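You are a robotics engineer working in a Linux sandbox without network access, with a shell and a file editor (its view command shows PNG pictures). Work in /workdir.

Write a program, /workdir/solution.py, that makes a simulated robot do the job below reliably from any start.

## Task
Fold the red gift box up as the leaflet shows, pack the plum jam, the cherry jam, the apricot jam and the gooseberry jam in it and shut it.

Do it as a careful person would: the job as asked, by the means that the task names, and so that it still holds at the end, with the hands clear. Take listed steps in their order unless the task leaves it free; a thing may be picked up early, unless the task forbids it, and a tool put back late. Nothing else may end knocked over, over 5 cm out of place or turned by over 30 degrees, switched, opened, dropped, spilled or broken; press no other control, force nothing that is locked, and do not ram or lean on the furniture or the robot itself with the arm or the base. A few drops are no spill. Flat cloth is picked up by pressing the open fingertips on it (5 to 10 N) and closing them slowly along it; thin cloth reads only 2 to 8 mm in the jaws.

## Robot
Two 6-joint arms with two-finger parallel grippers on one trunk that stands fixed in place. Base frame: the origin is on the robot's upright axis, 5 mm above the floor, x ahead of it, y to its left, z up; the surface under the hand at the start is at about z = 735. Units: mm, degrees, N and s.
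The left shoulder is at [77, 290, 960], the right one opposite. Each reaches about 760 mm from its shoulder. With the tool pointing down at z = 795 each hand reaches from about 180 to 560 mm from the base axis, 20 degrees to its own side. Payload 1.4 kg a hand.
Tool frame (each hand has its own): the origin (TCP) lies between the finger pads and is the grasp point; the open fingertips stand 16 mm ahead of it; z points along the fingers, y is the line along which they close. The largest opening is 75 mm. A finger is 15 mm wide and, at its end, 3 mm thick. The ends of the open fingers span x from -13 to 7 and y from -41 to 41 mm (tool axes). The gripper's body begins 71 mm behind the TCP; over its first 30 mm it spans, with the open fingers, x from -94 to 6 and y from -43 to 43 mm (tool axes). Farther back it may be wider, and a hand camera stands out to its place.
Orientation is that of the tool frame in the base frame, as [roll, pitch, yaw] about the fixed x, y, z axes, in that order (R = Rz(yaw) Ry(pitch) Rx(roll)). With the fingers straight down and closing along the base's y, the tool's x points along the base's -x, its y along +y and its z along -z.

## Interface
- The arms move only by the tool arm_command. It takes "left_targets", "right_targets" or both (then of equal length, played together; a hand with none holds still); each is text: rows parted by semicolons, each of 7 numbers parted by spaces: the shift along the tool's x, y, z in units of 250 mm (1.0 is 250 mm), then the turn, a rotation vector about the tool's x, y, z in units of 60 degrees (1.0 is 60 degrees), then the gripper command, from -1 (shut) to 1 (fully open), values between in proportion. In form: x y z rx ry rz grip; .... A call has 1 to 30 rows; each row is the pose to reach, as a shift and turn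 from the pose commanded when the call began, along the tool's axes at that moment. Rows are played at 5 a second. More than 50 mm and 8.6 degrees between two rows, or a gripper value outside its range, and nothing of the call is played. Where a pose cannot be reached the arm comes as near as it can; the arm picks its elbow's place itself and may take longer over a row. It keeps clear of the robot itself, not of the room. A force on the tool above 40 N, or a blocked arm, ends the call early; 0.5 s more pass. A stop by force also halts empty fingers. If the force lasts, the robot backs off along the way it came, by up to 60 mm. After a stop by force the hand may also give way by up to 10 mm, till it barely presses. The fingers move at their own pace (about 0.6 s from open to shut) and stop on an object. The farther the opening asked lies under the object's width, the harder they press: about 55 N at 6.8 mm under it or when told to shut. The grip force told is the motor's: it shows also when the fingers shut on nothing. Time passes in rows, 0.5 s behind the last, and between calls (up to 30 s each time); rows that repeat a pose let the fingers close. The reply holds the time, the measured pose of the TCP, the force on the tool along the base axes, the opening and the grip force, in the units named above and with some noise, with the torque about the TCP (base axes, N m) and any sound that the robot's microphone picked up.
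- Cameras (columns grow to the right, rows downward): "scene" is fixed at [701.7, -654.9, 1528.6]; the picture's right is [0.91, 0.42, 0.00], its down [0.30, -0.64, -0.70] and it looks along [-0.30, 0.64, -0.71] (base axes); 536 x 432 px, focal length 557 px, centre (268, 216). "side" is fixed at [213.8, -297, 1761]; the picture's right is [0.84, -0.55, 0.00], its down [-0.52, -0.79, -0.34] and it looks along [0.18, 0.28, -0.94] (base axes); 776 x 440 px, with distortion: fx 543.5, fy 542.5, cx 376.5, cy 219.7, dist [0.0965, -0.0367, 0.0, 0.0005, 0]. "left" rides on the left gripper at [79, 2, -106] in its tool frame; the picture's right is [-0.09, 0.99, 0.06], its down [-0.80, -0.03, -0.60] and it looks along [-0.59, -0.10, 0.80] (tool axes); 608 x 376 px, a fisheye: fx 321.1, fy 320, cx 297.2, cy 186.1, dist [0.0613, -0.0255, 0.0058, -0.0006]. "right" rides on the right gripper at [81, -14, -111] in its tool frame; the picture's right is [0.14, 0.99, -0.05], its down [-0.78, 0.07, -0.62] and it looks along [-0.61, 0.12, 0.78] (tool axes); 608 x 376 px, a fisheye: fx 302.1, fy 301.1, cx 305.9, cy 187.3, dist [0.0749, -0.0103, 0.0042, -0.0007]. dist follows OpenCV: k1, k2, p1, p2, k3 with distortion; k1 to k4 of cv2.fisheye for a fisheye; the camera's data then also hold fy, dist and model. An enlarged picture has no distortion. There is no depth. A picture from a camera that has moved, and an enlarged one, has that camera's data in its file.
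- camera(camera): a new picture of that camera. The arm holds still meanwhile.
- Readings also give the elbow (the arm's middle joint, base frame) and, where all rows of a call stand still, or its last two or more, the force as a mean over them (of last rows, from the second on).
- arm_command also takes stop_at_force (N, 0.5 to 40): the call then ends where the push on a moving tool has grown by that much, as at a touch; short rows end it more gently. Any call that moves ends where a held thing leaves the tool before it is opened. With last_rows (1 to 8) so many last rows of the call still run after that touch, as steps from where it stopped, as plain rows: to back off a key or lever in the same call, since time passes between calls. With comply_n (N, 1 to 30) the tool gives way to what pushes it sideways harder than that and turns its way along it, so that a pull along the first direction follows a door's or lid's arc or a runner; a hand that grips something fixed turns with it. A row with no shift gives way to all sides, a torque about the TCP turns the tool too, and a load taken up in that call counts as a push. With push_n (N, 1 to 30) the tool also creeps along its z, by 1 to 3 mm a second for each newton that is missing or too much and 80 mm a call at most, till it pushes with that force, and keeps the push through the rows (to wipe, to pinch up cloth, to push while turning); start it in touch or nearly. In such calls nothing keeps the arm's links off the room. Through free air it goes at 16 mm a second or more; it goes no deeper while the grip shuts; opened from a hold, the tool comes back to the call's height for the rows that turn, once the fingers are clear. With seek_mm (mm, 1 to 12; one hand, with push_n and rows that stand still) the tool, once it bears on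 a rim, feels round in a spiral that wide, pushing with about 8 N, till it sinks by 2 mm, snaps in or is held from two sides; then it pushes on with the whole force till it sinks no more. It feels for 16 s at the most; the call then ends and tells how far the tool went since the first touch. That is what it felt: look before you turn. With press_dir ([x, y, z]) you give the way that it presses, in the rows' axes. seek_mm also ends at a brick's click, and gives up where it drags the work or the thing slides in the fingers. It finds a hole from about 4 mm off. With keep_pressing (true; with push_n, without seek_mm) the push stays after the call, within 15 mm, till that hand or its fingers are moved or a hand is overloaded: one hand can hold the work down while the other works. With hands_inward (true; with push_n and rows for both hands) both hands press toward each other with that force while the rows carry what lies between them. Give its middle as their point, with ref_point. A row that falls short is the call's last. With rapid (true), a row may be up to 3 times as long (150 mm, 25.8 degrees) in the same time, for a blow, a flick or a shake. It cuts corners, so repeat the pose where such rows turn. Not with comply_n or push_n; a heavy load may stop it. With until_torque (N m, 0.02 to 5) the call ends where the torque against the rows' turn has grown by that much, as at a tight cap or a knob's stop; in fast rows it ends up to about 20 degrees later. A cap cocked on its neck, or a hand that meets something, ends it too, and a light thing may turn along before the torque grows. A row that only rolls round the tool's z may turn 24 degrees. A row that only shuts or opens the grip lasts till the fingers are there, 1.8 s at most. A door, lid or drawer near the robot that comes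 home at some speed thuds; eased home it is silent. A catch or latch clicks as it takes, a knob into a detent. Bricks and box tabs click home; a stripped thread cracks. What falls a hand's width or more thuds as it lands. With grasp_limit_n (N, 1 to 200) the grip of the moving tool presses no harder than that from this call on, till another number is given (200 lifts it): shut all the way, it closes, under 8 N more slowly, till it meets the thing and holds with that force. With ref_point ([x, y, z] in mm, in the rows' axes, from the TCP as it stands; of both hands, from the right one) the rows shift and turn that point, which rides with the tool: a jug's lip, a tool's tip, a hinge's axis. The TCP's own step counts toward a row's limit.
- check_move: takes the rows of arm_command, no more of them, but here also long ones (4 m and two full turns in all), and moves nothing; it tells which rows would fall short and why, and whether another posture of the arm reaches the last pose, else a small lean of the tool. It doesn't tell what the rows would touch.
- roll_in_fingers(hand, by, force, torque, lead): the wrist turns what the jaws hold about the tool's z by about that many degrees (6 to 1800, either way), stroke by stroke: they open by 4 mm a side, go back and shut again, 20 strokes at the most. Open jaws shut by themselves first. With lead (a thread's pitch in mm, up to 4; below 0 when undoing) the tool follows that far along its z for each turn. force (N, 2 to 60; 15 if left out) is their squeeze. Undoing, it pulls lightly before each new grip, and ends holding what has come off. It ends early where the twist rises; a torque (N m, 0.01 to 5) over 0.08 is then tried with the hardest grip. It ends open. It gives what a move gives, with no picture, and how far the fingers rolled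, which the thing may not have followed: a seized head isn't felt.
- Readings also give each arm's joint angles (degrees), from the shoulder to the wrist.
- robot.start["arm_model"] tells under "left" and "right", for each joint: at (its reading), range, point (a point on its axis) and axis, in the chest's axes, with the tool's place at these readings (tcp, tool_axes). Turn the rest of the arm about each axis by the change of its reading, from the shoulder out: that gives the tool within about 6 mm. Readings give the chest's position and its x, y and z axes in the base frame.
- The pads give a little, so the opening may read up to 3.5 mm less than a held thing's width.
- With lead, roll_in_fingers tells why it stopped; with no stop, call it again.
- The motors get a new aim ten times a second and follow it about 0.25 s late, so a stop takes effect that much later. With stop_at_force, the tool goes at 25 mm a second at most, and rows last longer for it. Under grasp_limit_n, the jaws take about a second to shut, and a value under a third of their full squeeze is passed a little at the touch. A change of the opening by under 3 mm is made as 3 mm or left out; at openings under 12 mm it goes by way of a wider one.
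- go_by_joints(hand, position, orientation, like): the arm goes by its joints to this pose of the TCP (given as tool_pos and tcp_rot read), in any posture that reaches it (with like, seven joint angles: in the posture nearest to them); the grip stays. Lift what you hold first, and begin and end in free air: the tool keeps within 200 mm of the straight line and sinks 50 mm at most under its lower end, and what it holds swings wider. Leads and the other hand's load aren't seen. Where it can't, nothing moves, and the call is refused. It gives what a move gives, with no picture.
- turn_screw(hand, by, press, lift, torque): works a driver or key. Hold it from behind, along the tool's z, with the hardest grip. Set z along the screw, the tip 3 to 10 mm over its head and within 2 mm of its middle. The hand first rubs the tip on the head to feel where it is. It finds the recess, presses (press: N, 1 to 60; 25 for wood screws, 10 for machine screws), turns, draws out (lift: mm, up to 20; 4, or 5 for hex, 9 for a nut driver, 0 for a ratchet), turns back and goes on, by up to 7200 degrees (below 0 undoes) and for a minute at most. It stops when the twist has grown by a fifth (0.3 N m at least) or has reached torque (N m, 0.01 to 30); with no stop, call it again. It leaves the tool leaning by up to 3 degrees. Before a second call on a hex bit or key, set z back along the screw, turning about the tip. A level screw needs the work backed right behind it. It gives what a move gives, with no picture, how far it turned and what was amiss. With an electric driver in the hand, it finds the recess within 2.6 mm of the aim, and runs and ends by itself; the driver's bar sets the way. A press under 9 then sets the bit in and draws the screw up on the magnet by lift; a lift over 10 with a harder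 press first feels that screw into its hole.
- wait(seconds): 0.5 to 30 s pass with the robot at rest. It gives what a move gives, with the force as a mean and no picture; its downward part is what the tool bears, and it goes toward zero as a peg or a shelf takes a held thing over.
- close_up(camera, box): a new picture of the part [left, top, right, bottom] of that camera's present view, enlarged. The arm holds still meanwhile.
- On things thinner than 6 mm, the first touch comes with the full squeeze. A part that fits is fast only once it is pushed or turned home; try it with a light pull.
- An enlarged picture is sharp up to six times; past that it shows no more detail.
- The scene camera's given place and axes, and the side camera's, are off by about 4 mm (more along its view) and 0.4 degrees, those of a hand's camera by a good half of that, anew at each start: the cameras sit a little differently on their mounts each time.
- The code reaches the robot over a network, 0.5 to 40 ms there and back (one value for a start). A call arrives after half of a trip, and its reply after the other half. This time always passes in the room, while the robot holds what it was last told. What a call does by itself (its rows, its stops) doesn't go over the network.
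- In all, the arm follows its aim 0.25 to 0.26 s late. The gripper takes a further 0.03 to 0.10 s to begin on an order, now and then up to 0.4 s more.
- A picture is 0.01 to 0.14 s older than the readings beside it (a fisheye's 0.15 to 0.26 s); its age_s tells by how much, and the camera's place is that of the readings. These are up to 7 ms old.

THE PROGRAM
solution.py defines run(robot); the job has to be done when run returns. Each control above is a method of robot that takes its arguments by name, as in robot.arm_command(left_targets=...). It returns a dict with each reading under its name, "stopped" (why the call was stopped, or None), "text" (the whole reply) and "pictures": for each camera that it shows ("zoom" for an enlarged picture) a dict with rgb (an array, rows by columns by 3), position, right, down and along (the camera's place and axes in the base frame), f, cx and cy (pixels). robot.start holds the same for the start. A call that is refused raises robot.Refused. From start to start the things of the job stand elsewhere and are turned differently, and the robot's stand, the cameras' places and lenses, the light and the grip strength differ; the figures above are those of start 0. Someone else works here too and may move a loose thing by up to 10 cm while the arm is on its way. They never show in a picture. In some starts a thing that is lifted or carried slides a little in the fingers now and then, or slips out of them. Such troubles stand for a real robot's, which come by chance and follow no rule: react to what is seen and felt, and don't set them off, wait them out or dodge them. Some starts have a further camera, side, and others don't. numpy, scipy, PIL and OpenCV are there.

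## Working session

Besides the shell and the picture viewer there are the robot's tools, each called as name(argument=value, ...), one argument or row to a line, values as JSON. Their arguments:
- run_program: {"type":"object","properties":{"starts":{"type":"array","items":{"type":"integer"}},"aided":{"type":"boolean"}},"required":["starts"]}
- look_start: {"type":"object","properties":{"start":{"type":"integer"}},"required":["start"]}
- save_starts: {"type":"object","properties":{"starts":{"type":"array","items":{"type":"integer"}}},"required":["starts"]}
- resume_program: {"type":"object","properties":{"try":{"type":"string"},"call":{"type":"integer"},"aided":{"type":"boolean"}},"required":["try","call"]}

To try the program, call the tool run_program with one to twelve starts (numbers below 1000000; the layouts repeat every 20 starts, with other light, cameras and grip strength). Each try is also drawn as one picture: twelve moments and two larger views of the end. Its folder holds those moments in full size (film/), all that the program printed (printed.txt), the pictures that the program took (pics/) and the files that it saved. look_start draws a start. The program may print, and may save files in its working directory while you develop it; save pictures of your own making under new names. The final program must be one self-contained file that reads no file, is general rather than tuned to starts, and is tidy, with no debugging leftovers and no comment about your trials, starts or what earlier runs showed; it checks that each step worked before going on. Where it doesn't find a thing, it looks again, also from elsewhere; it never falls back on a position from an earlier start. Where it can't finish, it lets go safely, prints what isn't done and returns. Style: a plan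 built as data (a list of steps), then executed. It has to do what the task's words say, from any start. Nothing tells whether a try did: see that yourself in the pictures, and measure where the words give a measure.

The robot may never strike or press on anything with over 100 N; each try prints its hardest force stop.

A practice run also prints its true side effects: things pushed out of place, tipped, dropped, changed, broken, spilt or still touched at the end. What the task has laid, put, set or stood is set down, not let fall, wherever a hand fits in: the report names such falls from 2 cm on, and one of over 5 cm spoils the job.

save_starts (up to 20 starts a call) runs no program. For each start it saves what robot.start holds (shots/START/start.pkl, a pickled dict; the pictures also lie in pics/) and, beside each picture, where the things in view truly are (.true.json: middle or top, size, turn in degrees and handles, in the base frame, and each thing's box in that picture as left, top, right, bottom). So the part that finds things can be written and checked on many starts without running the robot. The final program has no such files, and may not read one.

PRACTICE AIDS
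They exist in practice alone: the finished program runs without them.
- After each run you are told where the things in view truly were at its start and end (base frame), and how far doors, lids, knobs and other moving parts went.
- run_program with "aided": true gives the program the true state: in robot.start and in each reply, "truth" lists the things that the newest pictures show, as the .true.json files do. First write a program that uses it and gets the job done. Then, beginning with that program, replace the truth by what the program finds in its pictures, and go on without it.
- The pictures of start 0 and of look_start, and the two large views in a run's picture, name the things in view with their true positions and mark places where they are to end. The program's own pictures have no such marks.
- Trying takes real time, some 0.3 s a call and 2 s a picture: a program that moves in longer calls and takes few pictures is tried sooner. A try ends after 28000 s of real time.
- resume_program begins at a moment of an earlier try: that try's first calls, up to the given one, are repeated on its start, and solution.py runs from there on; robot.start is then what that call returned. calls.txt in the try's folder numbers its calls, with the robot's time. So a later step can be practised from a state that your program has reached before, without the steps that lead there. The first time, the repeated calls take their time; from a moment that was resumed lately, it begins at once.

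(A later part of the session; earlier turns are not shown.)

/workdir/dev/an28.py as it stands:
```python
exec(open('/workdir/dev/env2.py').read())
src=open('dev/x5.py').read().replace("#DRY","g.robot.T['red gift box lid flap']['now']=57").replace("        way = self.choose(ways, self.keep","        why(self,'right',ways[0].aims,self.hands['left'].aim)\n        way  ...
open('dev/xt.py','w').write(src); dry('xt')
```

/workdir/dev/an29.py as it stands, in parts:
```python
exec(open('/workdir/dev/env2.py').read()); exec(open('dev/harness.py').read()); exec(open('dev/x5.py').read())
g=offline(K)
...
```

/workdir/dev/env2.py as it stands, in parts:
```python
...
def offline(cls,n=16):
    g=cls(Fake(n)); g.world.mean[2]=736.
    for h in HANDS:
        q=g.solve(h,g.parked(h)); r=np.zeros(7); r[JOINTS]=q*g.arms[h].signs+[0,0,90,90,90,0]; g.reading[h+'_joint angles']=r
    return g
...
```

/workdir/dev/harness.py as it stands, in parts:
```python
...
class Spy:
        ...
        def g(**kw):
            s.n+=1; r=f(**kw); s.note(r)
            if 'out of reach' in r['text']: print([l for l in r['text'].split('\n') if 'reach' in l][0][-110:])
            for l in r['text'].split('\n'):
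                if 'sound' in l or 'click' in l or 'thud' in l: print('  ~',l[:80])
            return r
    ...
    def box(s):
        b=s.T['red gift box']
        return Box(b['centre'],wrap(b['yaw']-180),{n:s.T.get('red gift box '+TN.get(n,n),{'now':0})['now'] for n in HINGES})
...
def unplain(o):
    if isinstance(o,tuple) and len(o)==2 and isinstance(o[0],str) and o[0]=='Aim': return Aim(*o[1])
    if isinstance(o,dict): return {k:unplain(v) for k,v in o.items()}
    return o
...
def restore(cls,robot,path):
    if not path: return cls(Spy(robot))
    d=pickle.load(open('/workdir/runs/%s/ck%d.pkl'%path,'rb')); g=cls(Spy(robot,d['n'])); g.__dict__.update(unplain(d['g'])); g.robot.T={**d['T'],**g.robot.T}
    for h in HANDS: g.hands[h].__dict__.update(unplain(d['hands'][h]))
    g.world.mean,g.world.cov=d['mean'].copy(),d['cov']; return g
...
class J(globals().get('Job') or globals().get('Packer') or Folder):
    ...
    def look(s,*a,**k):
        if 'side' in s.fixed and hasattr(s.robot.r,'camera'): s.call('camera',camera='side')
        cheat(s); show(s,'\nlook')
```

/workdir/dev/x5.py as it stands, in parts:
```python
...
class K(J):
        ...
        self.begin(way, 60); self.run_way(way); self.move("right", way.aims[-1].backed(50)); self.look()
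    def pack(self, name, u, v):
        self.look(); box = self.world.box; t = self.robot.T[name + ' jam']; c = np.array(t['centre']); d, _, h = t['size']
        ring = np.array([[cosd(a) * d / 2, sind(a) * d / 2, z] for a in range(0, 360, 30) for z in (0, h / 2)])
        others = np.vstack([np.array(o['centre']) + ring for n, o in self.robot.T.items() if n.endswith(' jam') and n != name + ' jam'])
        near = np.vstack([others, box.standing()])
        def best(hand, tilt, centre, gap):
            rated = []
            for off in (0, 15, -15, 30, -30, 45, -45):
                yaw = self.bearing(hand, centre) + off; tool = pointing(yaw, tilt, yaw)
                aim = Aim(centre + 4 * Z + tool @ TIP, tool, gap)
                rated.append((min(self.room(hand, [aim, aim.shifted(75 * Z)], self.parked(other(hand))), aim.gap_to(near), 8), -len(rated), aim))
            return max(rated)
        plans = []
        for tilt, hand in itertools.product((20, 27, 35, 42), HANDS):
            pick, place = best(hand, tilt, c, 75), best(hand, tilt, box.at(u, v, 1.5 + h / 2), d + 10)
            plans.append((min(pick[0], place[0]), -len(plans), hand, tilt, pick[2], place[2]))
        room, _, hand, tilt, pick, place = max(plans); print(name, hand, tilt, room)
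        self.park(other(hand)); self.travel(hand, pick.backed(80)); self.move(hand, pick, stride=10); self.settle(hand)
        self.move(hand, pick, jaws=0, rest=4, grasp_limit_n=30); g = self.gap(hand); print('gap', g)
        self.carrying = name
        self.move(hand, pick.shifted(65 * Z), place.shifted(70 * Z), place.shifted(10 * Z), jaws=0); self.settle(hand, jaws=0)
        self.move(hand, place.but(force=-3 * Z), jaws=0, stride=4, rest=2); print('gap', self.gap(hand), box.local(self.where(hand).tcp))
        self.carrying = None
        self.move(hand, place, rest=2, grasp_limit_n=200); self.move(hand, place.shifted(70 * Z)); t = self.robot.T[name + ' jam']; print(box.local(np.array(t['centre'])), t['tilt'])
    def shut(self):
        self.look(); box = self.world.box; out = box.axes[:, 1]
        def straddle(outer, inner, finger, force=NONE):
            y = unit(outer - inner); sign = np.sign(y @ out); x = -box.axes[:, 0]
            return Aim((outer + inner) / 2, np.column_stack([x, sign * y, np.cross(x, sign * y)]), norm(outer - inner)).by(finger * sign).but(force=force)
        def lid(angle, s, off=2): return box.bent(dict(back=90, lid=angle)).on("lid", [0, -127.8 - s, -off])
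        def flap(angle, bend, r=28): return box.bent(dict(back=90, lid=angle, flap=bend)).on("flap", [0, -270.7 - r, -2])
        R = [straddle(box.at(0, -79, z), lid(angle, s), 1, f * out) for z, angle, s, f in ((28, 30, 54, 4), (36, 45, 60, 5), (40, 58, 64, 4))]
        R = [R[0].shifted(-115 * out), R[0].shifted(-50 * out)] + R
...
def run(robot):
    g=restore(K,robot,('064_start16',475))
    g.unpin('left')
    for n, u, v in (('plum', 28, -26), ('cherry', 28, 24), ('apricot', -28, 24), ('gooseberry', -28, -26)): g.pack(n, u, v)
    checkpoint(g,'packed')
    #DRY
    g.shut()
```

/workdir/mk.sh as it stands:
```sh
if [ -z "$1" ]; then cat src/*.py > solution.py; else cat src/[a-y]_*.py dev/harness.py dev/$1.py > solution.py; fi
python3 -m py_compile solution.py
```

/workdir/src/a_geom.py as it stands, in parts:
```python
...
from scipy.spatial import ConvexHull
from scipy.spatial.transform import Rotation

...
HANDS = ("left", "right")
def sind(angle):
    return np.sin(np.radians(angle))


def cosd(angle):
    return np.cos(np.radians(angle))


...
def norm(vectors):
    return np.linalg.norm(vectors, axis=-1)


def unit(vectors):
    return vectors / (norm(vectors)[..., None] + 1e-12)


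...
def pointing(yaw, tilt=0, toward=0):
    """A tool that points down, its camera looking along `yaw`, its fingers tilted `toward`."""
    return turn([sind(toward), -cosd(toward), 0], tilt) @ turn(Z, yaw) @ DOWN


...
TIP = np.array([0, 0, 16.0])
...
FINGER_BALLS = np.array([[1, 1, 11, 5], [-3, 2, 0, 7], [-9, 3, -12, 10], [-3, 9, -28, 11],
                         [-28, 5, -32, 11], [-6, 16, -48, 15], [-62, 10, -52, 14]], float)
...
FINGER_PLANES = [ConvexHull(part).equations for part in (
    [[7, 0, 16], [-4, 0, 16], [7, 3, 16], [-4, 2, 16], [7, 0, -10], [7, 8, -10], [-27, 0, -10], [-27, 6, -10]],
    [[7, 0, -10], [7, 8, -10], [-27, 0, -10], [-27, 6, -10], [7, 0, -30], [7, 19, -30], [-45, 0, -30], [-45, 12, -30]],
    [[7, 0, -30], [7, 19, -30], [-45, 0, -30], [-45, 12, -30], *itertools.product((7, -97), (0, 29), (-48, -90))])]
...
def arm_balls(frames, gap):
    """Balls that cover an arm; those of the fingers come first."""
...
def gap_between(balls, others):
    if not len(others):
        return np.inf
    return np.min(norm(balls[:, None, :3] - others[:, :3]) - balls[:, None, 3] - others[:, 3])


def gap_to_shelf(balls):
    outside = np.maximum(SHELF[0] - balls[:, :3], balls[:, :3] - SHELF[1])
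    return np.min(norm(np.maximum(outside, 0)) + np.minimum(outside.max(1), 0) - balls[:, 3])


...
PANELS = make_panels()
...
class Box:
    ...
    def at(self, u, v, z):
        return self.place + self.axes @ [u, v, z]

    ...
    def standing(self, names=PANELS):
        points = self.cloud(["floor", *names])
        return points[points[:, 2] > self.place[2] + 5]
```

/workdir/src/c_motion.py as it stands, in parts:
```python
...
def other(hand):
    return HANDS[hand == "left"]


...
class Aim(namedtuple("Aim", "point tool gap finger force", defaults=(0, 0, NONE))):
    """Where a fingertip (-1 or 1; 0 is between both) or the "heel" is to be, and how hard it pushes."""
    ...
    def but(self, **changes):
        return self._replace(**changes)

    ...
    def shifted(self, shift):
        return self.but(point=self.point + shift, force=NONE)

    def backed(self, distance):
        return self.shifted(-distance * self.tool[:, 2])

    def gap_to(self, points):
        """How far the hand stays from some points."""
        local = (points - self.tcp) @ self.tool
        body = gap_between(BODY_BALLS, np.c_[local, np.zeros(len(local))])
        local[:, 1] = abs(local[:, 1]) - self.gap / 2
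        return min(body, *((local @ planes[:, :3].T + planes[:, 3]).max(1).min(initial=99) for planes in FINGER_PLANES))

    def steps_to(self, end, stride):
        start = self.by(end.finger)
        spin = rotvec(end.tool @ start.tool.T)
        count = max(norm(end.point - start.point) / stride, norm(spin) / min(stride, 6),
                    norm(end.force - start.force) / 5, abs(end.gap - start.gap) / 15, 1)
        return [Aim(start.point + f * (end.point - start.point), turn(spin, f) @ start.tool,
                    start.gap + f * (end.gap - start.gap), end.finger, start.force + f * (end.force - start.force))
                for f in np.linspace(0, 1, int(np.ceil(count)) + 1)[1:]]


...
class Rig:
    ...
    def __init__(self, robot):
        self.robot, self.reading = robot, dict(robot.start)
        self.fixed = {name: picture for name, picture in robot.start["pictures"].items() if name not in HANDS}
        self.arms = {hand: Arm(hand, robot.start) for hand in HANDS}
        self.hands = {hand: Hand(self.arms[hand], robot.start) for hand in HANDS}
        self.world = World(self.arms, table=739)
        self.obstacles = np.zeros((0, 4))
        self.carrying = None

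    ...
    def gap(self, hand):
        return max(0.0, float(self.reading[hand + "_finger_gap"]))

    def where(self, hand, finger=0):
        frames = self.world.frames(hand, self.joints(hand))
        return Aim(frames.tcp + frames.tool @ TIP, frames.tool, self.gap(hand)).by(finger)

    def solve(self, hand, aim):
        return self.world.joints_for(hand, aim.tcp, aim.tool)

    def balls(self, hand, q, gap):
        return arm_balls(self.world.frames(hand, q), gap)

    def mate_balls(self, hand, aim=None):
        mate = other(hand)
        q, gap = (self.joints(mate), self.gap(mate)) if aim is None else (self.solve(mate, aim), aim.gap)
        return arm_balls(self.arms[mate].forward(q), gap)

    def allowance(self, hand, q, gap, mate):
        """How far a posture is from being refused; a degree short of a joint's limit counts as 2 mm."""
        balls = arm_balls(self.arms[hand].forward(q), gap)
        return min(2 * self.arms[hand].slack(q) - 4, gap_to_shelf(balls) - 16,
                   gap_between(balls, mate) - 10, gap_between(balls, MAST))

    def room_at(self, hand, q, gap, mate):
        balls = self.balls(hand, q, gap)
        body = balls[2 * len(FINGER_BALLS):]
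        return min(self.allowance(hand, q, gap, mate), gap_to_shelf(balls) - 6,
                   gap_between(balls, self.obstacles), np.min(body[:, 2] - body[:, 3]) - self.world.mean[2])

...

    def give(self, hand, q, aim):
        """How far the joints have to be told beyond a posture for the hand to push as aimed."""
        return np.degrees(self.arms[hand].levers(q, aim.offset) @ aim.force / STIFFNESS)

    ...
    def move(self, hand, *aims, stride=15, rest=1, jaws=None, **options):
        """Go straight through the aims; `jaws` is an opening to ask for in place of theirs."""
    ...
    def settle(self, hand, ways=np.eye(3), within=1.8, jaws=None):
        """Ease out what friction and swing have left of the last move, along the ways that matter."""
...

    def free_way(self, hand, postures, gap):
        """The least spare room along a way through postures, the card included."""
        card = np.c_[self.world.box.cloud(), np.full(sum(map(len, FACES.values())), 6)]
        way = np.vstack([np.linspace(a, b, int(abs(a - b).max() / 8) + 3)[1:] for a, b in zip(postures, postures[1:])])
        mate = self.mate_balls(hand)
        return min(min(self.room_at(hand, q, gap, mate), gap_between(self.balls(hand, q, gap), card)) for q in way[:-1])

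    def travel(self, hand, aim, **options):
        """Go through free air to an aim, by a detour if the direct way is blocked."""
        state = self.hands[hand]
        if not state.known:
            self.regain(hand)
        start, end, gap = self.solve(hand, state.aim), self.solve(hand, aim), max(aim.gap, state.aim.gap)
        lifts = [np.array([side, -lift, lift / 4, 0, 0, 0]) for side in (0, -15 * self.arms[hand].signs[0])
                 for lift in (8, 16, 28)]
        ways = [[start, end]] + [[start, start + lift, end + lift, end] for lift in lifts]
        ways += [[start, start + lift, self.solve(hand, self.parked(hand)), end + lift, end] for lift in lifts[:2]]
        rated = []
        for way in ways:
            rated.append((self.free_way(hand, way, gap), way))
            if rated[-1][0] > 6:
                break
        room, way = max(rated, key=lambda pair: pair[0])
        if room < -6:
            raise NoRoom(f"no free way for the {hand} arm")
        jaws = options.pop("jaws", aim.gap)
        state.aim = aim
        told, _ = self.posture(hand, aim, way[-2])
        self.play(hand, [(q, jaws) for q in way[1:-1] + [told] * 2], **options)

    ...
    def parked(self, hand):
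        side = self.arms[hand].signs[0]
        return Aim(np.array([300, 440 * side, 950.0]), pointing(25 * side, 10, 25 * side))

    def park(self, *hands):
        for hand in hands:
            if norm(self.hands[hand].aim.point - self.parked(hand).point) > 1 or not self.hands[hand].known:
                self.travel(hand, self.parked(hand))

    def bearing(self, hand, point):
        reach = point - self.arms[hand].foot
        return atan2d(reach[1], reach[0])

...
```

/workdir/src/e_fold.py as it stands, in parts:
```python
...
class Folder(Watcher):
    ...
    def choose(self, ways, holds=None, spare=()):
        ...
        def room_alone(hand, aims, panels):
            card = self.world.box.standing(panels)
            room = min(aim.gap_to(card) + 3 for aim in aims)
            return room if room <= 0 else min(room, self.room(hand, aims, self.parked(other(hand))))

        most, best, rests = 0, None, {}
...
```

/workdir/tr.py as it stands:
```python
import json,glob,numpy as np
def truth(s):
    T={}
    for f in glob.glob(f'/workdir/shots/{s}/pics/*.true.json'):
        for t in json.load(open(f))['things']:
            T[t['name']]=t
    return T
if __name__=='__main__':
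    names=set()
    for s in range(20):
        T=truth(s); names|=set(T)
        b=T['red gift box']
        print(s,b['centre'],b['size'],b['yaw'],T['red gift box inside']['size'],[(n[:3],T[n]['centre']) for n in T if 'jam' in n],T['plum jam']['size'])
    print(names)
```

View /workdir/runs/065_start16/film.png

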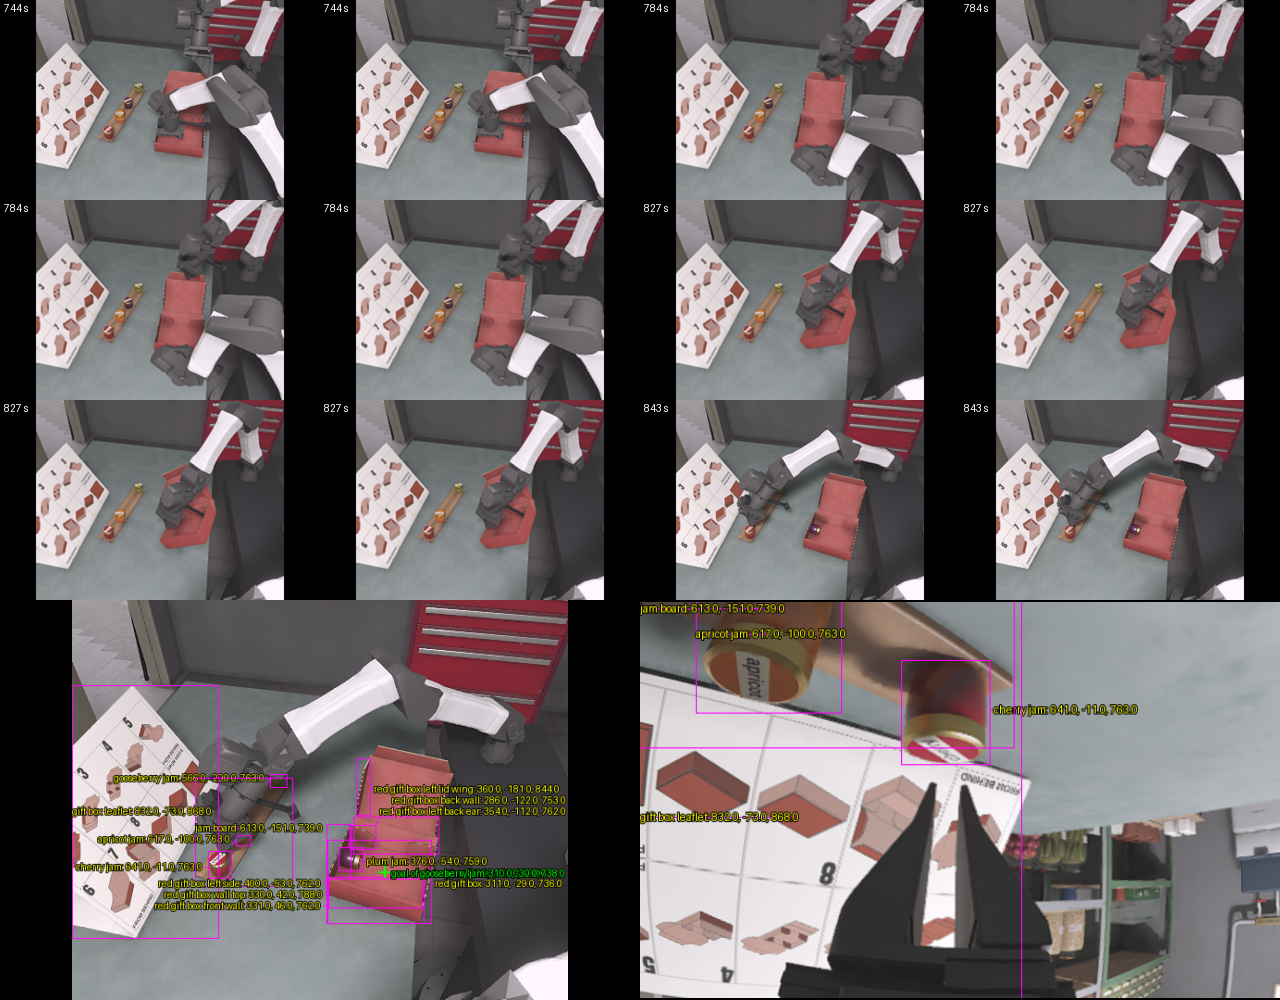

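```bash
cd /workdir && python3 -c "
from tr import truth
T=truth(16)
for n,t in T.items():
    if 'red gift box ' not in n or 'inside' in n or n.endswith('lid'): print({k:v for k,v in t.items() if k!='box'})
"; cat dev/old_clamp.py dev/old_heel.py; grep -n "def lift_rim" -A22 runs/046_start16/solution.py
```

```text
{'name': 'red gift box', 'centre': [386.0, -31.0, 736.0], 'size': [183.0, 153.0, 3.0], 'yaw': 179.0, 'tilt': 0, 'foot_top_z': [735.0, 738.0]}
{'name': 'plum jam', 'centre': [597.0, -182.0, 763.0], 'size': [41.0, 41.0, 41.0], 'yaw': 37.0, 'tilt': 0, 'foot_top_z': [742.0, 784.0]}
{'name': 'red gift box inside', 'top': [386.0, -33.0, 738.0], 'size': [156.0, 116.0], 'yaw': 179.0}
{'name': 'cherry jam', 'centre': [645.0, -10.0, 763.0], 'size': [41.0, 41.0, 41.0], 'yaw': -122.0, 'tilt': 0, 'foot_top_z': [742.0, 784.0]}
{'name': 'apricot jam', 'centre': [617.0, -100.0, 763.0], 'size': [41.0, 41.0, 41.0], 'yaw': 0.0, 'tilt': 0, 'foot_top_z': [742.0, 784.0]}
{'name': 'gooseberry jam', 'centre': [566.0, -290.0, 763.0], 'size': [41.0, 41.0, 41.0], 'yaw': -155.0, 'tilt': 0, 'foot_top_z': [742.0, 784.0]}
{'name': 'red gift box lid', 'centre': [381.0, -230.0, 736.0], 'moves': 'turns', 'axis': [-1.0, 0.03, 0.0], 'pivot': [383.0, -159.0, 736.0], 'now': 0.0, 'shut_open': [90.0, 0.0]}
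WALLS = [name for name in PANELS if "side" in name or "ear" in name]

def front_ways(box, keys, hands=("left",)):
    """Ways through keys (finger, out from the front crease, height, lean outward, opening, push outward, push up)."""
    out = box.axes[:, 1]
    for pitch, hand, outer in itertools.product((0, 10, -10), hands, (1, -1)):
        tool = turn(out, pitch) @ closing(outer * out)
        yield Way(hand, [Aim(box.at(0, 76.5 + v, z), leaning(out, lean) @ tool, gap, finger * outer, box.axes @ [0, *push])
                         for finger, v, z, lean, gap, *push in keys])

class K(J):
    def floor_pins(self, hand):
        return pins(self.world.box, hand, [(0, 0), (0, -15), (0, -30)], 25)
    def raise_front(self):
        self.look()
        box = self.world.box
        keys = [(1, 122, 5, 55, 45, 0, 0), (1, 122, 0.5, 55, 45, 0, -4), (1, 85, 0.5, 55, 45, -2, -2)]
        keys += [(1, 85 * cosd(a), 85 * sind(a), 55 - a / 5, 45, -2.5 * sind(a), 2.5 * cosd(a)) for a in range(10, 101, 15)]
        keys += [(1, -5 - 33 * sind(a), 53 + 33 * cosd(a), 35, 45, -6 * cosd(a), -6 * sind(a)) for a in range(30, 91, 20)]
        way = self.choose(front_ways(box, keys), self.floor_pins)
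        print(box.local(way.hold.point), way.hold.tool[:,0], way.aims[0].tool[:,0])
        self.park(way.hand)
        self.pin(other(way.hand), way.hold)
        self.travel(way.hand, way.aims[0].shifted(50 * Z))
        for a in way.aims:
            self.move(way.hand, a, stride=6, rest=0); self.trace('', way.hand)
        self.wait(5); self.trace('held')
        self.move(way.hand, *[a.but(force=NONE) for a in way.aims[-2:5:-2]], rest=0); self.trace('', way.hand)
        self.move(way.hand, self.hands[way.hand].aim.backed(50)); self.look()

    def roll_front(self):
        self.look()
        box = self.world.box
        keys = []
        for share, off in ((0, 14), (0.5, 1.5)):
            shape = box.bent({name: box.angles[name] + share * (goal - box.angles[name])
                              for name, goal in (("front", 92), ("top", 50), ("inner", 40))})
            _, v, z = box.local(shape.on("inner", [0, 164, -off]))
            keys.append((-1, v - 76.5, z, 35, 50, -6 * share, 0))
        keys += [(-1, -22, 58, 35, 50, -3, -7), (-1, -9, 53, 35, 50, 3, -15), (-1, -9, 52, 35, 50, 0, -26), (-1, -9, 52, 35, 50, 0, -26), (-1, -35, 51, 35, 47, -4, -7),
                 (1, 1, 20, 25, 38, 0, -9), (1, 1, 19, 12, 23, 0, -9), (1, 1, 19, 0, 10, -1, -8)]
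        way = self.choose(front_ways(box, keys), self.floor_pins)
        self.travel(way.hand, way.aims[0].backed(40))
        for a in way.aims:
            self.move(way.hand, a, stride=5, rest=0); self.trace('f%d'%self.reading[way.hand+'_finger_force'], way.hand)
        self.move(way.hand, a, jaws=0, rest=2); self.trace('f%d'%self.reading[way.hand+'_finger_force'], way.hand)
        checkpoint(self,'squeezed')
        self.move(way.hand, a, jaws=0, rest=2, grasp_limit_n=15)
        mate = other(way.hand); self.unpin(mate)
        ways = []
        for u, lean, yaw, spin in itertools.product((-40, -60), (30, 45, 55), (0, 30, -30), (90, -90, 45, -45, 135, -135, 180)):
            back = turn(Z, yaw) @ -Y
            h = Aim(box.at(u, 71, 55), leaning(back, lean) @ turn(Z, spin) @ closing(np.cross(Z, back)), 0, 0, -28 * Z)
            ways.append(Way(mate, [h, h.shifted(25 * Z)]))
        best = max(ways, key=lambda w: self.room(mate, w.aims)); p = best.aims[0]; print(self.room(mate, best.aims), box.local(p.point), p.tool[:,0], p.tool[:,2])
        self.move(mate, self.hands[mate].aim.shifted(20*Z), best.aims[1], p.shifted(6 * Z)); self.settle(mate)
        for f in (5, 12, 20, 28):
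            self.move(mate, p.but(force=-f * Z), rest=2); self.trace('F%d'%self.reading[mate+'_wrist_force'][2], mate)
        return
        free = a.by(0).but(gap=30).shifted(NONE)
        self.move(way.hand, free, free.shifted(70 * Z)); self.look()
        self.park(way.hand); self.unpin(other(way.hand))
def run(robot):
    g=restore(K,robot,('048_start16',305)); w=g.world
    g.roll_front(); checkpoint(g,'roll')
WALLS = [name for name in PANELS if "side" in name or "ear" in name]
def front_aims(box, u, keys, outer=1):
    out = box.axes[:, 1]
    return [Aim(box.at(u, 76.5 + v, z), leaning(out, lean) @ closing(outer * out), gap, finger * outer, box.axes @ [0, *push])
                         for finger, v, z, lean, gap, *push in keys]
class K(J):
    def roll_front(self):
        self.look()
        box = self.world.box
        keys = []
        for share, off in ((0, 14), (0.5, 1.5)):
            shape = box.bent({name: box.angles[name] + share * (goal - box.angles[name])
                              for name, goal in (("front", 92), ("top", 50), ("inner", 40))})
            _, v, z = box.local(shape.on("inner", [0, 164, -off]))
            keys.append((-1, v - 76.5, z, 35, 50, -6 * share, 0))
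        keys += [(1,1,28,35,47,-2,-7),(1,0,20,25,38,-3,-7),(1,0,19,12,23,-3,-5),(1,0,19,0,10,-2,-2)]
        aims=front_aims(box,-55,keys)
        b=aims[-1].by(0); b=b.but(tool=leaning(box.axes[:,0],26)@b.tool,point=box.at(-55,73,25),force=NONE)
        h=b.by('heel'); print(box.local(h.point)); h=h.shifted((55-box.local(h.point)[2])*Z)
        print([round(self.room('left',[a])) for a in aims+[b,h.but(force=-28*Z)]])
        self.travel('left', aims[0].backed(40))
        for a in aims+[b]:
            self.move('left', a, stride=5, rest=0); self.trace('f%d'%self.reading['left_finger_force'], 'left')
        checkpoint(self,'pitched')
        for f in (0,6,12,18,24,28):
            self.move('left',h.but(force=-f*Z),rest=2); self.trace('%d f%d F%d'%(f,self.reading['left_finger_force'],self.reading['left_wrist_force'][2]),'left'); print(box.local(self.where('left').point))
        checkpoint(self,'pressed')
        self.move('left',h.but(force=-15*Z,gap=50),rest=2); self.trace('open')
        self.move('left',h.but(gap=50).shifted(70*Z)); self.look(); checkpoint(self,'locked')
def run(robot):
    g=restore(K,robot,('048_start16',305)); g.roll_front()
1153:    def lift_rim(self):
1154-        rolls = (-3, -3, 0, 4, 8, 12, 16, 20, 22, 22)
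1155-        for _ in range(4):
1156-            self.look()
1157-            box = self.world.box
1158-            if box.angles["top"] + box.angles["inner"] > 45:
1159-                return
1160-            _, v, z = box.local(box.on("inner", [0, 183.8, -HALF_CARD]))
1161-            way = self.choose(pinch_ways(box.at(0, v - np.sqrt(SPAN**2 - z**2), HALF_CARD), box.axes[:, 1], rolls, (0, 12, -12, 22, -22)), spare=box.cloud(WALLS))
1162-            self.pinch(way, rolls, lambda roll, gap: gap < 50)
1163-            self.let_go(way.hand); checkpoint(self, 'rim')
1164-def run(robot):
1165-    g=restore(K,robot,('044_start16',220)); w=g.world
1166-    g.regain('left'); g.hands['left'].aim=g.where('left'); g.lift_rim()
```

```bash
cd /workdir && cp -r src dev/src_ctx5 && python3 - <<'E'
import re
p='src/a_geom.py'; s=open(p).read()
s=s.replace('''def gap_to_shelf(balls):''','''def gap_to_points(frames, gap, points):
    """How far an arm stays from some points."""
    body = arm_balls(frames, gap)[2 * len(FINGER_BALLS):]
    local = (points - frames.tcp) @ frames.tool
    local[:, 1] = abs(local[:, 1]) - gap / 2
    fingers = [(local @ planes[:, :3].T + planes[:, 3]).max(1) for planes in FINGER_PLANES]
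    return min(np.min(fingers, initial=99), np.min(cdist(points, body[:, :3]) - body[:, 3], initial=99))


def gap_to_shelf(balls):''').replace('from scipy.spatial.transform','from scipy.spatial.distance import cdist\nfrom scipy.spatial.transform')
s=s.replace('''    if not len(others):
        return np.inf
    return np.min(norm(balls[:, None, :3] - others[:, :3]) - balls[:, None, 3] - others[:, 3])''','''    return np.min(cdist(balls[:, :3], others[:, :3]) - balls[:, None, 3] - others[:, 3])''')
open(p,'w').write(s)
p='src/c_motion.py'; s=open(p).read()
a=s.index('    def gap_to(self, points):'); b=s.index('    def steps_to')
s=s[:a]+s[b:]
s=s.replace('''        self.obstacles = np.zeros((0, 4))
''','''        self.things = {}  # points on all that must not be touched, by name
''')
a=s.index('    def room_at('); b=s.index('    def give(')
s=s[:a]+'''    def obstacles(self, panels):
        return np.vstack([self.world.box.standing(panels),
                          *(points for name, points in self.things.items() if name != self.carrying)])

    def room_at(self, hand, q, gap, mate, obstacles):
        frames = self.world.frames(hand, q)
        balls = arm_balls(frames, gap)
        body = balls[2 * len(FINGER_BALLS):]
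        return min(self.allowance(hand, q, gap, mate), gap_to_shelf(balls) - 6,
                   gap_to_points(frames, gap, obstacles) + 3, np.min(body[:, 2] - body[:, 3]) - self.world.mean[2])

    def room(self, hand, aims, beside=None, spare=()):
        """The least room at some aims, with the other hand where it is or `beside`, and panels to `spare`."""
        least, mate, obstacles = np.inf, self.mate_balls(hand, beside), self.obstacles(spare)
        for aim in aims:
            q = self.solve(hand, aim)
            least = min(least, self.room_at(hand, q, aim.gap, mate, obstacles))
            if aim.force.any():
                least = min(least, q[2] + 48, self.allowance(hand, q + self.give(hand, q, aim), aim.gap, mate))
            if least < -15:
                break
        return least

'''+s[b:]
a=s.index('    def free_way('); b=s.index('    def travel(')
s=s[:a]+'''    def free_way(self, hand, postures, gap):
        """The least room along a way through postures, for the arm and what it carries."""
        way = np.vstack([np.linspace(a, b, int(abs(a - b).max() / 4) + 3)[1:] for a, b in zip(postures, postures[1:])])
        mate, obstacles = self.mate_balls(hand), self.obstacles(PANELS)
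        frames = [self.world.frames(hand, q) for q in way[:-1]]
        tcps = np.array([each.tcp for each in frames])
        return min(min(self.room_at(hand, q, gap, mate, obstacles[:0]) for q in way[:-1]),
                   min(gap_to_points(each, gap, obstacles) for each in frames) - 8,
                   cdist(tcps, obstacles).min(initial=99) - (38 if self.carrying else 10),
                   tcps[:, 2].min() - self.world.mean[2] - 25)

'''+s[b:]
s=s.replace('''    def balls(self, hand, q, gap):
        return arm_balls(self.world.frames(hand, q), gap)

''','')
open(p,'w').write(s)
p='src/e_fold.py'; s=open(p).read()
s=s.replace('''            card = self.world.box.standing(panels)
            room = min(aim.gap_to(card) + 3 for aim in aims)
            return room if room <= 0 else min(room, self.room(hand, aims, self.parked(other(hand))))
''','''            return self.room(hand, aims, self.parked(other(hand)), panels)
''')
open(p,'w').write(s)
p='dev/x5.py'; s=open(p).read()
a=s.index('    def pack('); b=s.index('    def shut(')
s=s[:a]+'''    def see_jars(self):
        self.jars = {}
        for n, t in self.robot.T.items():
            if n.endswith(' jam'):
                d, _, h = t['size']; self.jar_size = d, h; self.jars[n[:-4]] = np.array(t['centre'])
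                self.things[n[:-4]] = t['centre'] + np.array([[cosd(a) * d / 2, sind(a) * d / 2, z] for a in range(0, 360, 30) for z in (0, h / 2)])
    def grip(self, hand, tilt, centre, gap, yaws):
        rated = []
        for yaw in yaws:
            yaw += self.bearing(hand, centre); tool = pointing(yaw, tilt, yaw)
            aim = Aim(centre + tool @ TIP, tool, gap)
            rated.append((min(self.room(hand, [aim, aim.shifted(35 * Z), aim.shifted(75 * Z)], self.parked(other(hand)), PANELS), 12), aim))
            if rated[-1][0] >= 12: break
        return max(rated, key=lambda p: p[0])
    def pack(self, name):
        self.look(); self.see_jars(); box = self.world.box; d, h = self.jar_size; c = self.jars[name]; del self.things[name]
        slots = [s for s in (box.at(u, v, 1.5 + h / 2) for u, v in ((-40, -36), (40, -36), (-40, 20), (40, 20))) if all(norm(s - j) > 40 for j in self.jars.values())]
        plans = []
        for tilt, hand in itertools.product((5, 15, 25, 33, 42), HANDS):
            room, pick = self.grip(hand, tilt, c, 75, (0, 15, -15, 30, -30))
            if room < -5: continue
            for k, slot in enumerate(slots):
                r2, place = self.grip(hand, tilt, slot, d + 12, sorted(range(-120, 121, 20), key=abs))
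                plans.append((min(room, r2), -k, -len(plans), hand, tilt, pick, place))
        room, _, _, hand, tilt, pick, place = max(plans); print(name, hand, tilt, room, box.local(place.tcp), place.tool[:, 2])
        self.park(other(hand)); self.travel(hand, pick.backed(80)); self.move(hand, pick, stride=10); self.settle(hand)
        self.move(hand, pick, jaws=0, rest=4, grasp_limit_n=200); g = self.gap(hand); print('gap', g, self.where(hand).tcp - c)
        self.carrying = name
        self.move(hand, pick.shifted(75 * Z).but(gap=d), jaws=0); self.travel(hand, place.shifted(75 * Z), jaws=0)
        self.move(hand, place.shifted(10 * Z), jaws=0); self.settle(hand, jaws=0)
        self.move(hand, place.but(force=-3 * Z), jaws=0, stride=4, rest=2); print('gap', self.gap(hand), box.local(self.where(hand).tcp))
        self.carrying = None
        self.move(hand, place, rest=2); self.move(hand, place.shifted(75 * Z)); self.look()
        if not hasattr(self.robot.r, 'camera'): self.robot.T[name + ' jam']['centre'] = place.tcp
        t = self.robot.T[name + ' jam']; print(box.local(np.array(t['centre'])), t['tilt'])
'''+s[b:]
s=s.replace("for n, u, v in (('plum', 28, -26), ('cherry', 28, 24), ('apricot', -28, 24), ('gooseberry', -28, -26)): g.pack(n, u, v)","for n in ('plum','cherry','apricot','gooseberry'): g.pack(n)")
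open(p,'w').write(s)
p='dev/harness.py'; s=open(p).read()
s=s.replace("g.__dict__.update(unplain(d['g']));","d['g'].pop('obstacles',0); g.__dict__.update(unplain(d['g']));")
open(p,'w').write(s)
E
cat dev/an28.py; time python3 dev/an28.py
```

```text
exec(open('/workdir/dev/env2.py').read())
src=open('dev/x5.py').read().replace("#DRY","g.robot.T['red gift box lid flap']['now']=57").replace("        way = self.choose(ways, self.keep","        why(self,'right',ways[0].aims,self.hands['left'].aim)\n        way = self.choose(ways, self.keep")
open('dev/xt.py','w').write(src); dry('xt')

look box=355,-27,-4 front=90 top=89 inner=90 back=44 lid=25 flap=49 LS=89 LFE=90 LBE=98 LW=90 RS=90 RFE=90 RBE=99 RW=99
plum right 25 12 [-40.  20.  22.] [-0.1  0.4 -0.9]
gap 0.0 [ 2.   5.7 -7.8]
gap 0.0 [-51.2   9.5   6.9]

look 
[-40.  20.  22.] 0

look 
cherry right 42 1.2489919270647762 [40. 20. 22.] [-0.3  0.6 -0.7]
gap 0.0 [ -6.7   2.8 -13.3]
gap 0.0 [29.4 11.6  2.7]

look 
[40. 20. 22.] 0

look 
apricot right 33 4.880690227156596 [-40. -36.  22.] [ 0.4  0.4 -0.8]Traceback (most recent call last):
  File "/workdir/dev/an28.py", line 3, in <module>
    open('dev/xt.py','w').write(src); dry('xt')
                                      ~~~^^^^^^
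  File "<string>", line 40, in dry
  File "xt", line 170, in run
  File "xt", line 122, in pack
  File "/workdir/src/c_motion.py", line 222, in travel
    raise NoRoom(f"no free way for the {hand} arm")
NoRoom: no free way for the right arm

real	0m2.313s
user	0m2.338s
sys	0m0.063s
```

```bash
cd /workdir && cat > dev/an30.py <<'E'
exec(open('/workdir/dev/env2.py').read())
for s in range(20):
    T=truth(s); g=offline(Folder,s); g.world.mean[2]=T['red gift box']['centre'][2]; out=[]
    for n in('plum','cherry','apricot','gooseberry'):
        c=np.array(T[n+' jam']['centre']); r=''
        for h in HANDS:
            for tilt in range(0,70,3):
                y=g.bearing(h,c); tool=pointing(y,tilt,y); a=Aim(c+tool@TIP,tool,75)
                if g.room(h,[a,a.shifted(50*Z)])>8: break
            r+=' %s%s'%(h[0],tilt if tilt<69 else '-')
        out.append('(%d,%d)%s'%(c[0],c[1],r))
    b=T['red gift box']; bd=T.get('jam board'); lf=T.get('gift box leaflet')
    print(s,'box',*map(int,b['centre'][:2]),int(b['yaw']),' '.join(out),'| leaf',lf and (lf['centre'],lf['size'],lf['yaw']))
print(bd)
E
python3 dev/an30.py
```

```text
0 box 324 86 172 (549,5) l24 r24 (508,-134) l36 r3 (525,-67) l30 r12 (574,80) l21 r39 | leaf None
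1 box 309 -135 -174 (514,-102) l33 r6 (527,-22) l24 r18 (500,-177) l42 r0 (527,50) l15 r27 | leaf None
2 box 430 -27 171 (665,123) l39 r- (643,38) l39 r48 (658,-33) l51 r45 (662,-141) l- r36 | leaf None
3 box 318 -25 -178 (503,-66) l24 r9 (516,-2) l18 r18 (513,-160) l42 r0 (510,77) l9 r27 | leaf None
4 box 304 98 158 (554,-39) l30 r21 (523,-123) l36 r6 (557,64) l18 r33 (544,160) l9 r48 | leaf None
5 box 335 -51 -171 (555,-185) l- r9 (538,-4) l24 r21 (529,65) l12 r30 (531,-124) l39 r9 | leaf None
6 box 398 -44 -175 (649,-51) l51 r39 (618,-156) l- r24 (601,-302) l- r18 (616,-222) l- r21 | leaf None
7 box 341 108 157 (568,149) l15 r51 (556,-110) l42 r15 (545,11) l24 r27 (556,64) l21 r36 | leaf None
8 box 399 -92 175 (629,-99) l- r33 (613,-22) l39 r36 (638,81) l36 r- (634,-171) l- r27 | leaf None
9 box 355 -14 133 (538,-191) l- r6 (535,-124) l39 r9 (494,-259) l- r0 (559,-54) l33 r21 | leaf None
10 box 323 -49 166 (550,-83) l36 r15 (560,-159) l- r12 (551,-11) l27 r24 (545,73) l15 r33 | leaf None
11 box 284 -33 -166 (500,-18) l18 r12 (505,-108) l33 r3 (508,47) l12 r24 (491,129) l0 r33 | leaf None
12 box 312 -80 164 (515,226) l0 r- (502,5) l15 r15 (504,-70) l27 r9 (518,103) l6 r33 | leaf None
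13 box 421 -75 154 (645,-130) l- r33 (621,-183) l- r24 (591,-260) l- r15 (670,-44) l- r45 | leaf None
14 box 258 101 176 (521,6) l18 r21 (492,224) l0 r51 (514,139) l3 r39 (504,81) l6 r27 | leaf None
15 box 425 3 177 (651,-5) l48 r45 (626,-93) l- r30 (653,79) l39 r- (634,-163) l- r27 | leaf None
16 box 386 -31 179 (597,-182) l- r18 (645,-10) l45 r45 (617,-100) l51 r30 (566,-290) l- r9 | leaf None
17 box 267 -5 175 (469,-108) l27 r0 (484,-193) l42 r0 (485,-245) l- r0 (509,-343) l- r0 | leaf None
18 box 394 39 173 (569,-99) l42 r18 (554,-194) l- r9 (562,-36) l33 r24 (588,46) l27 r39 | leaf None
19 box 297 -62 -179 (498,-173) l42 r0 (522,-250) l- r0 (538,-32) l27 r18 (518,-101) l33 r9 | leaf None
None
```

```bash
cd /workdir && python3 - <<'E'
p='dev/x5.py'; s=open(p).read()
a=s.index('        plans = []\n        for tilt, hand in itertools.product((5'); b=s.index("        self.park(other(hand)); self.travel(hand, pick.backed")
s=s[:a]+'''        plans = []
        for tilt, hand in itertools.product((5, 15, 25, 33, 40, 47), HANDS):
            room, pick = self.grip(hand, tilt, c, 75, (0, 15, -15, 30, -30))
            if room < 0: continue
            back = unit((self.arms[hand].foot - c) * [1, 1, 0])
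            spots = [np.r_[(c + r * back)[:2], box.place[2] - 1.5 + h / 2] for r in (130, 160)]
            for k, slot in enumerate(slots if tilt < 30 else spots):
                r2, place = self.grip(hand, tilt, slot, d + 12, sorted(range(-120, 121, 20), key=abs))
                plans.append((min(room, r2, 8 if tilt < 30 else 5), -k, -len(plans), hand, tilt, pick, place))
        room, _, _, hand, tilt, pick, place = max(plans); print(name, hand, tilt, room, box.local(place.tcp), place.tool[:, 2])
'''+s[b:]
s=s.replace("print(box.local(np.array(t['centre'])), t['tilt'])\n","print(box.local(np.array(t['centre'])), t['tilt'])\n        if tilt > 30: self.pack(name)\n")
open(p,'w').write(s)
E
time python3 dev/an28.py 2>&1 | grep -v '^gap\|^$\|^look $'
```

```text
look box=355,-27,-4 front=90 top=89 inner=90 back=44 lid=25 flap=49 LS=89 LFE=90 LBE=98 LW=90 RS=90 RFE=90 RBE=99 RW=99
plum right 25 8 [ 40. -36.  22.] [ 0.2 -0.4 -0.9]
[ 40. -36.  22.] 0
cherry right 47 5 [176.4 -30.1  19. ] [ 0.   0.7 -0.7]
[176.4 -30.1  19. ] 0
cherry right 15 8 [-40. -36.  22.] [ 0.2  0.2 -1. ]
[-40. -36.  22.] 0
apricot right 47 5 [ 148.6 -108.7   19. ] [-0.1  0.7 -0.7]
Traceback (most recent call last):
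  File "/workdir/dev/an28.py", line 3, in <module>
    open('dev/xt.py','w').write(src); dry('xt')
                                      ~~~^^^^^^
  File "<string>", line 40, in dry
  File "xt", line 173, in run
  File "xt", line 124, in pack
  File "/workdir/src/c_motion.py", line 222, in travel
    raise NoRoom(f"no free way for the {hand} arm")
NoRoom: no free way for the right arm
real	0m2.961s
user	0m3.119s
sys	0m0.032s
```

```bash
cd /workdir && sed -i 's/plans.append((min(room, r2, 8 if tilt < 30 else 5), -k, -len(plans)/plans.append((min(room, r2, 8 if tilt < 30 else 5), 0, -len(plans)/' dev/x5.py && cat > dev/an31.py <<'E'
try: exec(open('/workdir/dev/an28.py').read())
except NoRoom as e:
    tb=e.__traceback__
    while tb.tb_next: tb=tb.tb_next
    L=tb.tb_frame.f_locals; h=L['hand']; gap=L['gap']; ob=g.obstacles(PANELS); mate=g.mate_balls(h)
    for r,postures in L['rated'][:4]:
        way = np.vstack([np.linspace(a, b, int(abs(a - b).max() / 4) + 3)[1:] for a, b in zip(postures, postures[1:])])
        print(round(r),[(int(g.room_at(h,q,gap,mate,ob[:0])),int(gap_to_points(g.world.frames(h,q),gap,ob))) for q in way])
E
python3 dev/an31.py 2>&1 | grep -v '^gap\|^$\|^look $'
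```

```text
look box=355,-27,-4 front=90 top=89 inner=90 back=44 lid=25 flap=49 LS=89 LFE=90 LBE=98 LW=90 RS=90 RFE=90 RBE=99 RW=99
plum right 25 8 [ 40. -36.  22.] [ 0.2 -0.4 -0.9]
[ 40. -36.  22.] 0
cherry right 47 5 [176.4 -30.1  19. ] [ 0.   0.7 -0.7]
[176.4 -30.1  19. ] 0
cherry right 15 8 [-40. -36.  22.] [ 0.2  0.2 -1. ]
[-40. -36.  22.] 0
apricot right 47 5 [ 148.6 -108.7   19. ] [-0.1  0.7 -0.7]
-21 [(29, 7), (29, -5), (29, -6), (29, 10), (29, 3), (29, 4), (29, 8), (29, 1), (29, -4), (29, -13), (29, -17)]
-25 [(29, 27), (29, 32), (29, 32), (29, 32), (29, 23), (29, 14), (29, 13), (29, 18), (29, 18), (29, 25), (29, 21), (29, 15), (29, 10), (29, 1), (29, -15), (29, -16), (29, -16), (29, -17), (29, -17)]
-25 [(29, 29), (29, 32), (29, 32), (29, 33), (29, 33), (29, 30), (29, 29), (29, 16), (29, 7), (29, 7), (29, 8), (29, 8), (29, 8), (29, 7), (29, 6), (29, 2), (29, 0), (29, -12), (29, -14), (29, -15), (29, -13), (29, -16), (29, -17)]
-25 [(29, 30), (29, 32), (29, 33), (29, 33), (29, 31), (29, 32), (29, 35), (29, 38), (29, 41), (29, 47), (29, 40), (29, 30), (29, 25), (29, 24), (29, 22), (29, 21), (29, 19), (29, 16), (29, 14), (29, 12), (29, 0), (29, -8), (29, -2), (29, -2), (29, -15), (29, -17), (29, -16), (29, -15), (29, -17)]
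```

```bash
cd /workdir && sed -i 's/self.travel(hand, pick.backed(80)); self.move(hand, pick, stride=10)/self.travel(hand, pick.shifted(75 * Z)); self.move(hand, pick, stride=10)/' dev/x5.py && python3 dev/an31.py 2>&1 | grep -v '^gap\|^$\|^look $' | cut -c1-400
```

```text
look box=355,-27,-4 front=90 top=89 inner=90 back=44 lid=25 flap=49 LS=89 LFE=90 LBE=98 LW=90 RS=90 RFE=90 RBE=99 RW=99
plum right 25 8 [ 40. -36.  22.] [ 0.2 -0.4 -0.9]
[ 40. -36.  22.] 0
cherry right 47 5 [176.4 -30.1  19. ] [ 0.   0.7 -0.7]
[176.4 -30.1  19. ] 0
cherry right 15 8 [-40. -36.  22.] [ 0.2  0.2 -1. ]
[-40. -36.  22.] 0
apricot right 47 5 [ 148.6 -108.7   19. ] [-0.1  0.7 -0.7]
[ 148.6 -108.7   19. ] 0
apricot right 25 8 [-40.  20.  22.] [-0.1  0.4 -0.9]
[-40.  20.  22.] 0
gooseberry right 15 8 [40. 20. 22.] [ 0.1  0.2 -1. ]
[40. 20. 22.] 0
look flap=57
R:  r(-6,-187,26 g75)|R:  r(-1,-123,34 g75)|R:  r(-7,-70,28 g75)|R:  r(4,-62,50 g73)|R:  r(5,-59,55 g73)|R:  r(1,-20,83 g75)|
R:  r(-1,-14,75 g74)|
L:  l(-3,87,94 g57)|L:  l(3,72,98 g50)|L:  l(4,55,96 g43)|L:  l(2,41,97 g33)|R:  r(2,-55,46 g74)|short -40.6 L:  l(-6,55,48 g33)|L:  l(-2,45,66 g50)|L:  l(-4,59,29 g50)|L:  l(-9,75,6 g50)|off: |
-22 [(29, -13), (29, 0), (29, 12), (29, -6), (29, 0), (29, 13), (29, 35), (29, 57), (29, 77), (29, 96), (29, 99), (29, 99), (29, 99), (29, 99)]
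-22 [(29, -11), (29, -14), (29, -14), (29, -10), (29, -3), (29, 0), (29, 7), (29, 6), (29, 9), (29, 23), (29, 39), (29, 56), (29, 77), (29, 97), (29, 99), (29, 99), (29, 99), (29, 99), (29, 99), (29, 99), (29, 99), (29, 99)]
-22 [(29, -13), (29, -14), (29, -10), (29, -13), (29, -7), (29, 0), (29, -3), (29, 0), (29, 11), (29, 19), (29, 24), (29, 33), (29, 46), (29, 61), (29, 77), (29, 97), (29, 99), (29, 99), (29, 99), (29, 99), (29, 99), (29, 99), (29, 99), (29, 99), (29, 99), (29, 99)]
-22 [(29, -13), (29, -13), (29, -12), (29, -9), (29, 0), (29, 6), (29, 14), (29, 22), (29, 26), (29, 20), (29, 17), (29, 30), (29, 41), (29, 50), (29, 57), (29, 63), (29, 72), (29, 83), (29, 99), (29, 99), (29, 99), (29, 99), (29, 99), (29, 99), (29, 99), (29, 99), (29, 99), (29, 99), (29, 99), (29, 99), (29, 99), (29, 99)]
```

```bash
cd /workdir && sh mk.sh x5
```

```text
(no output)
```

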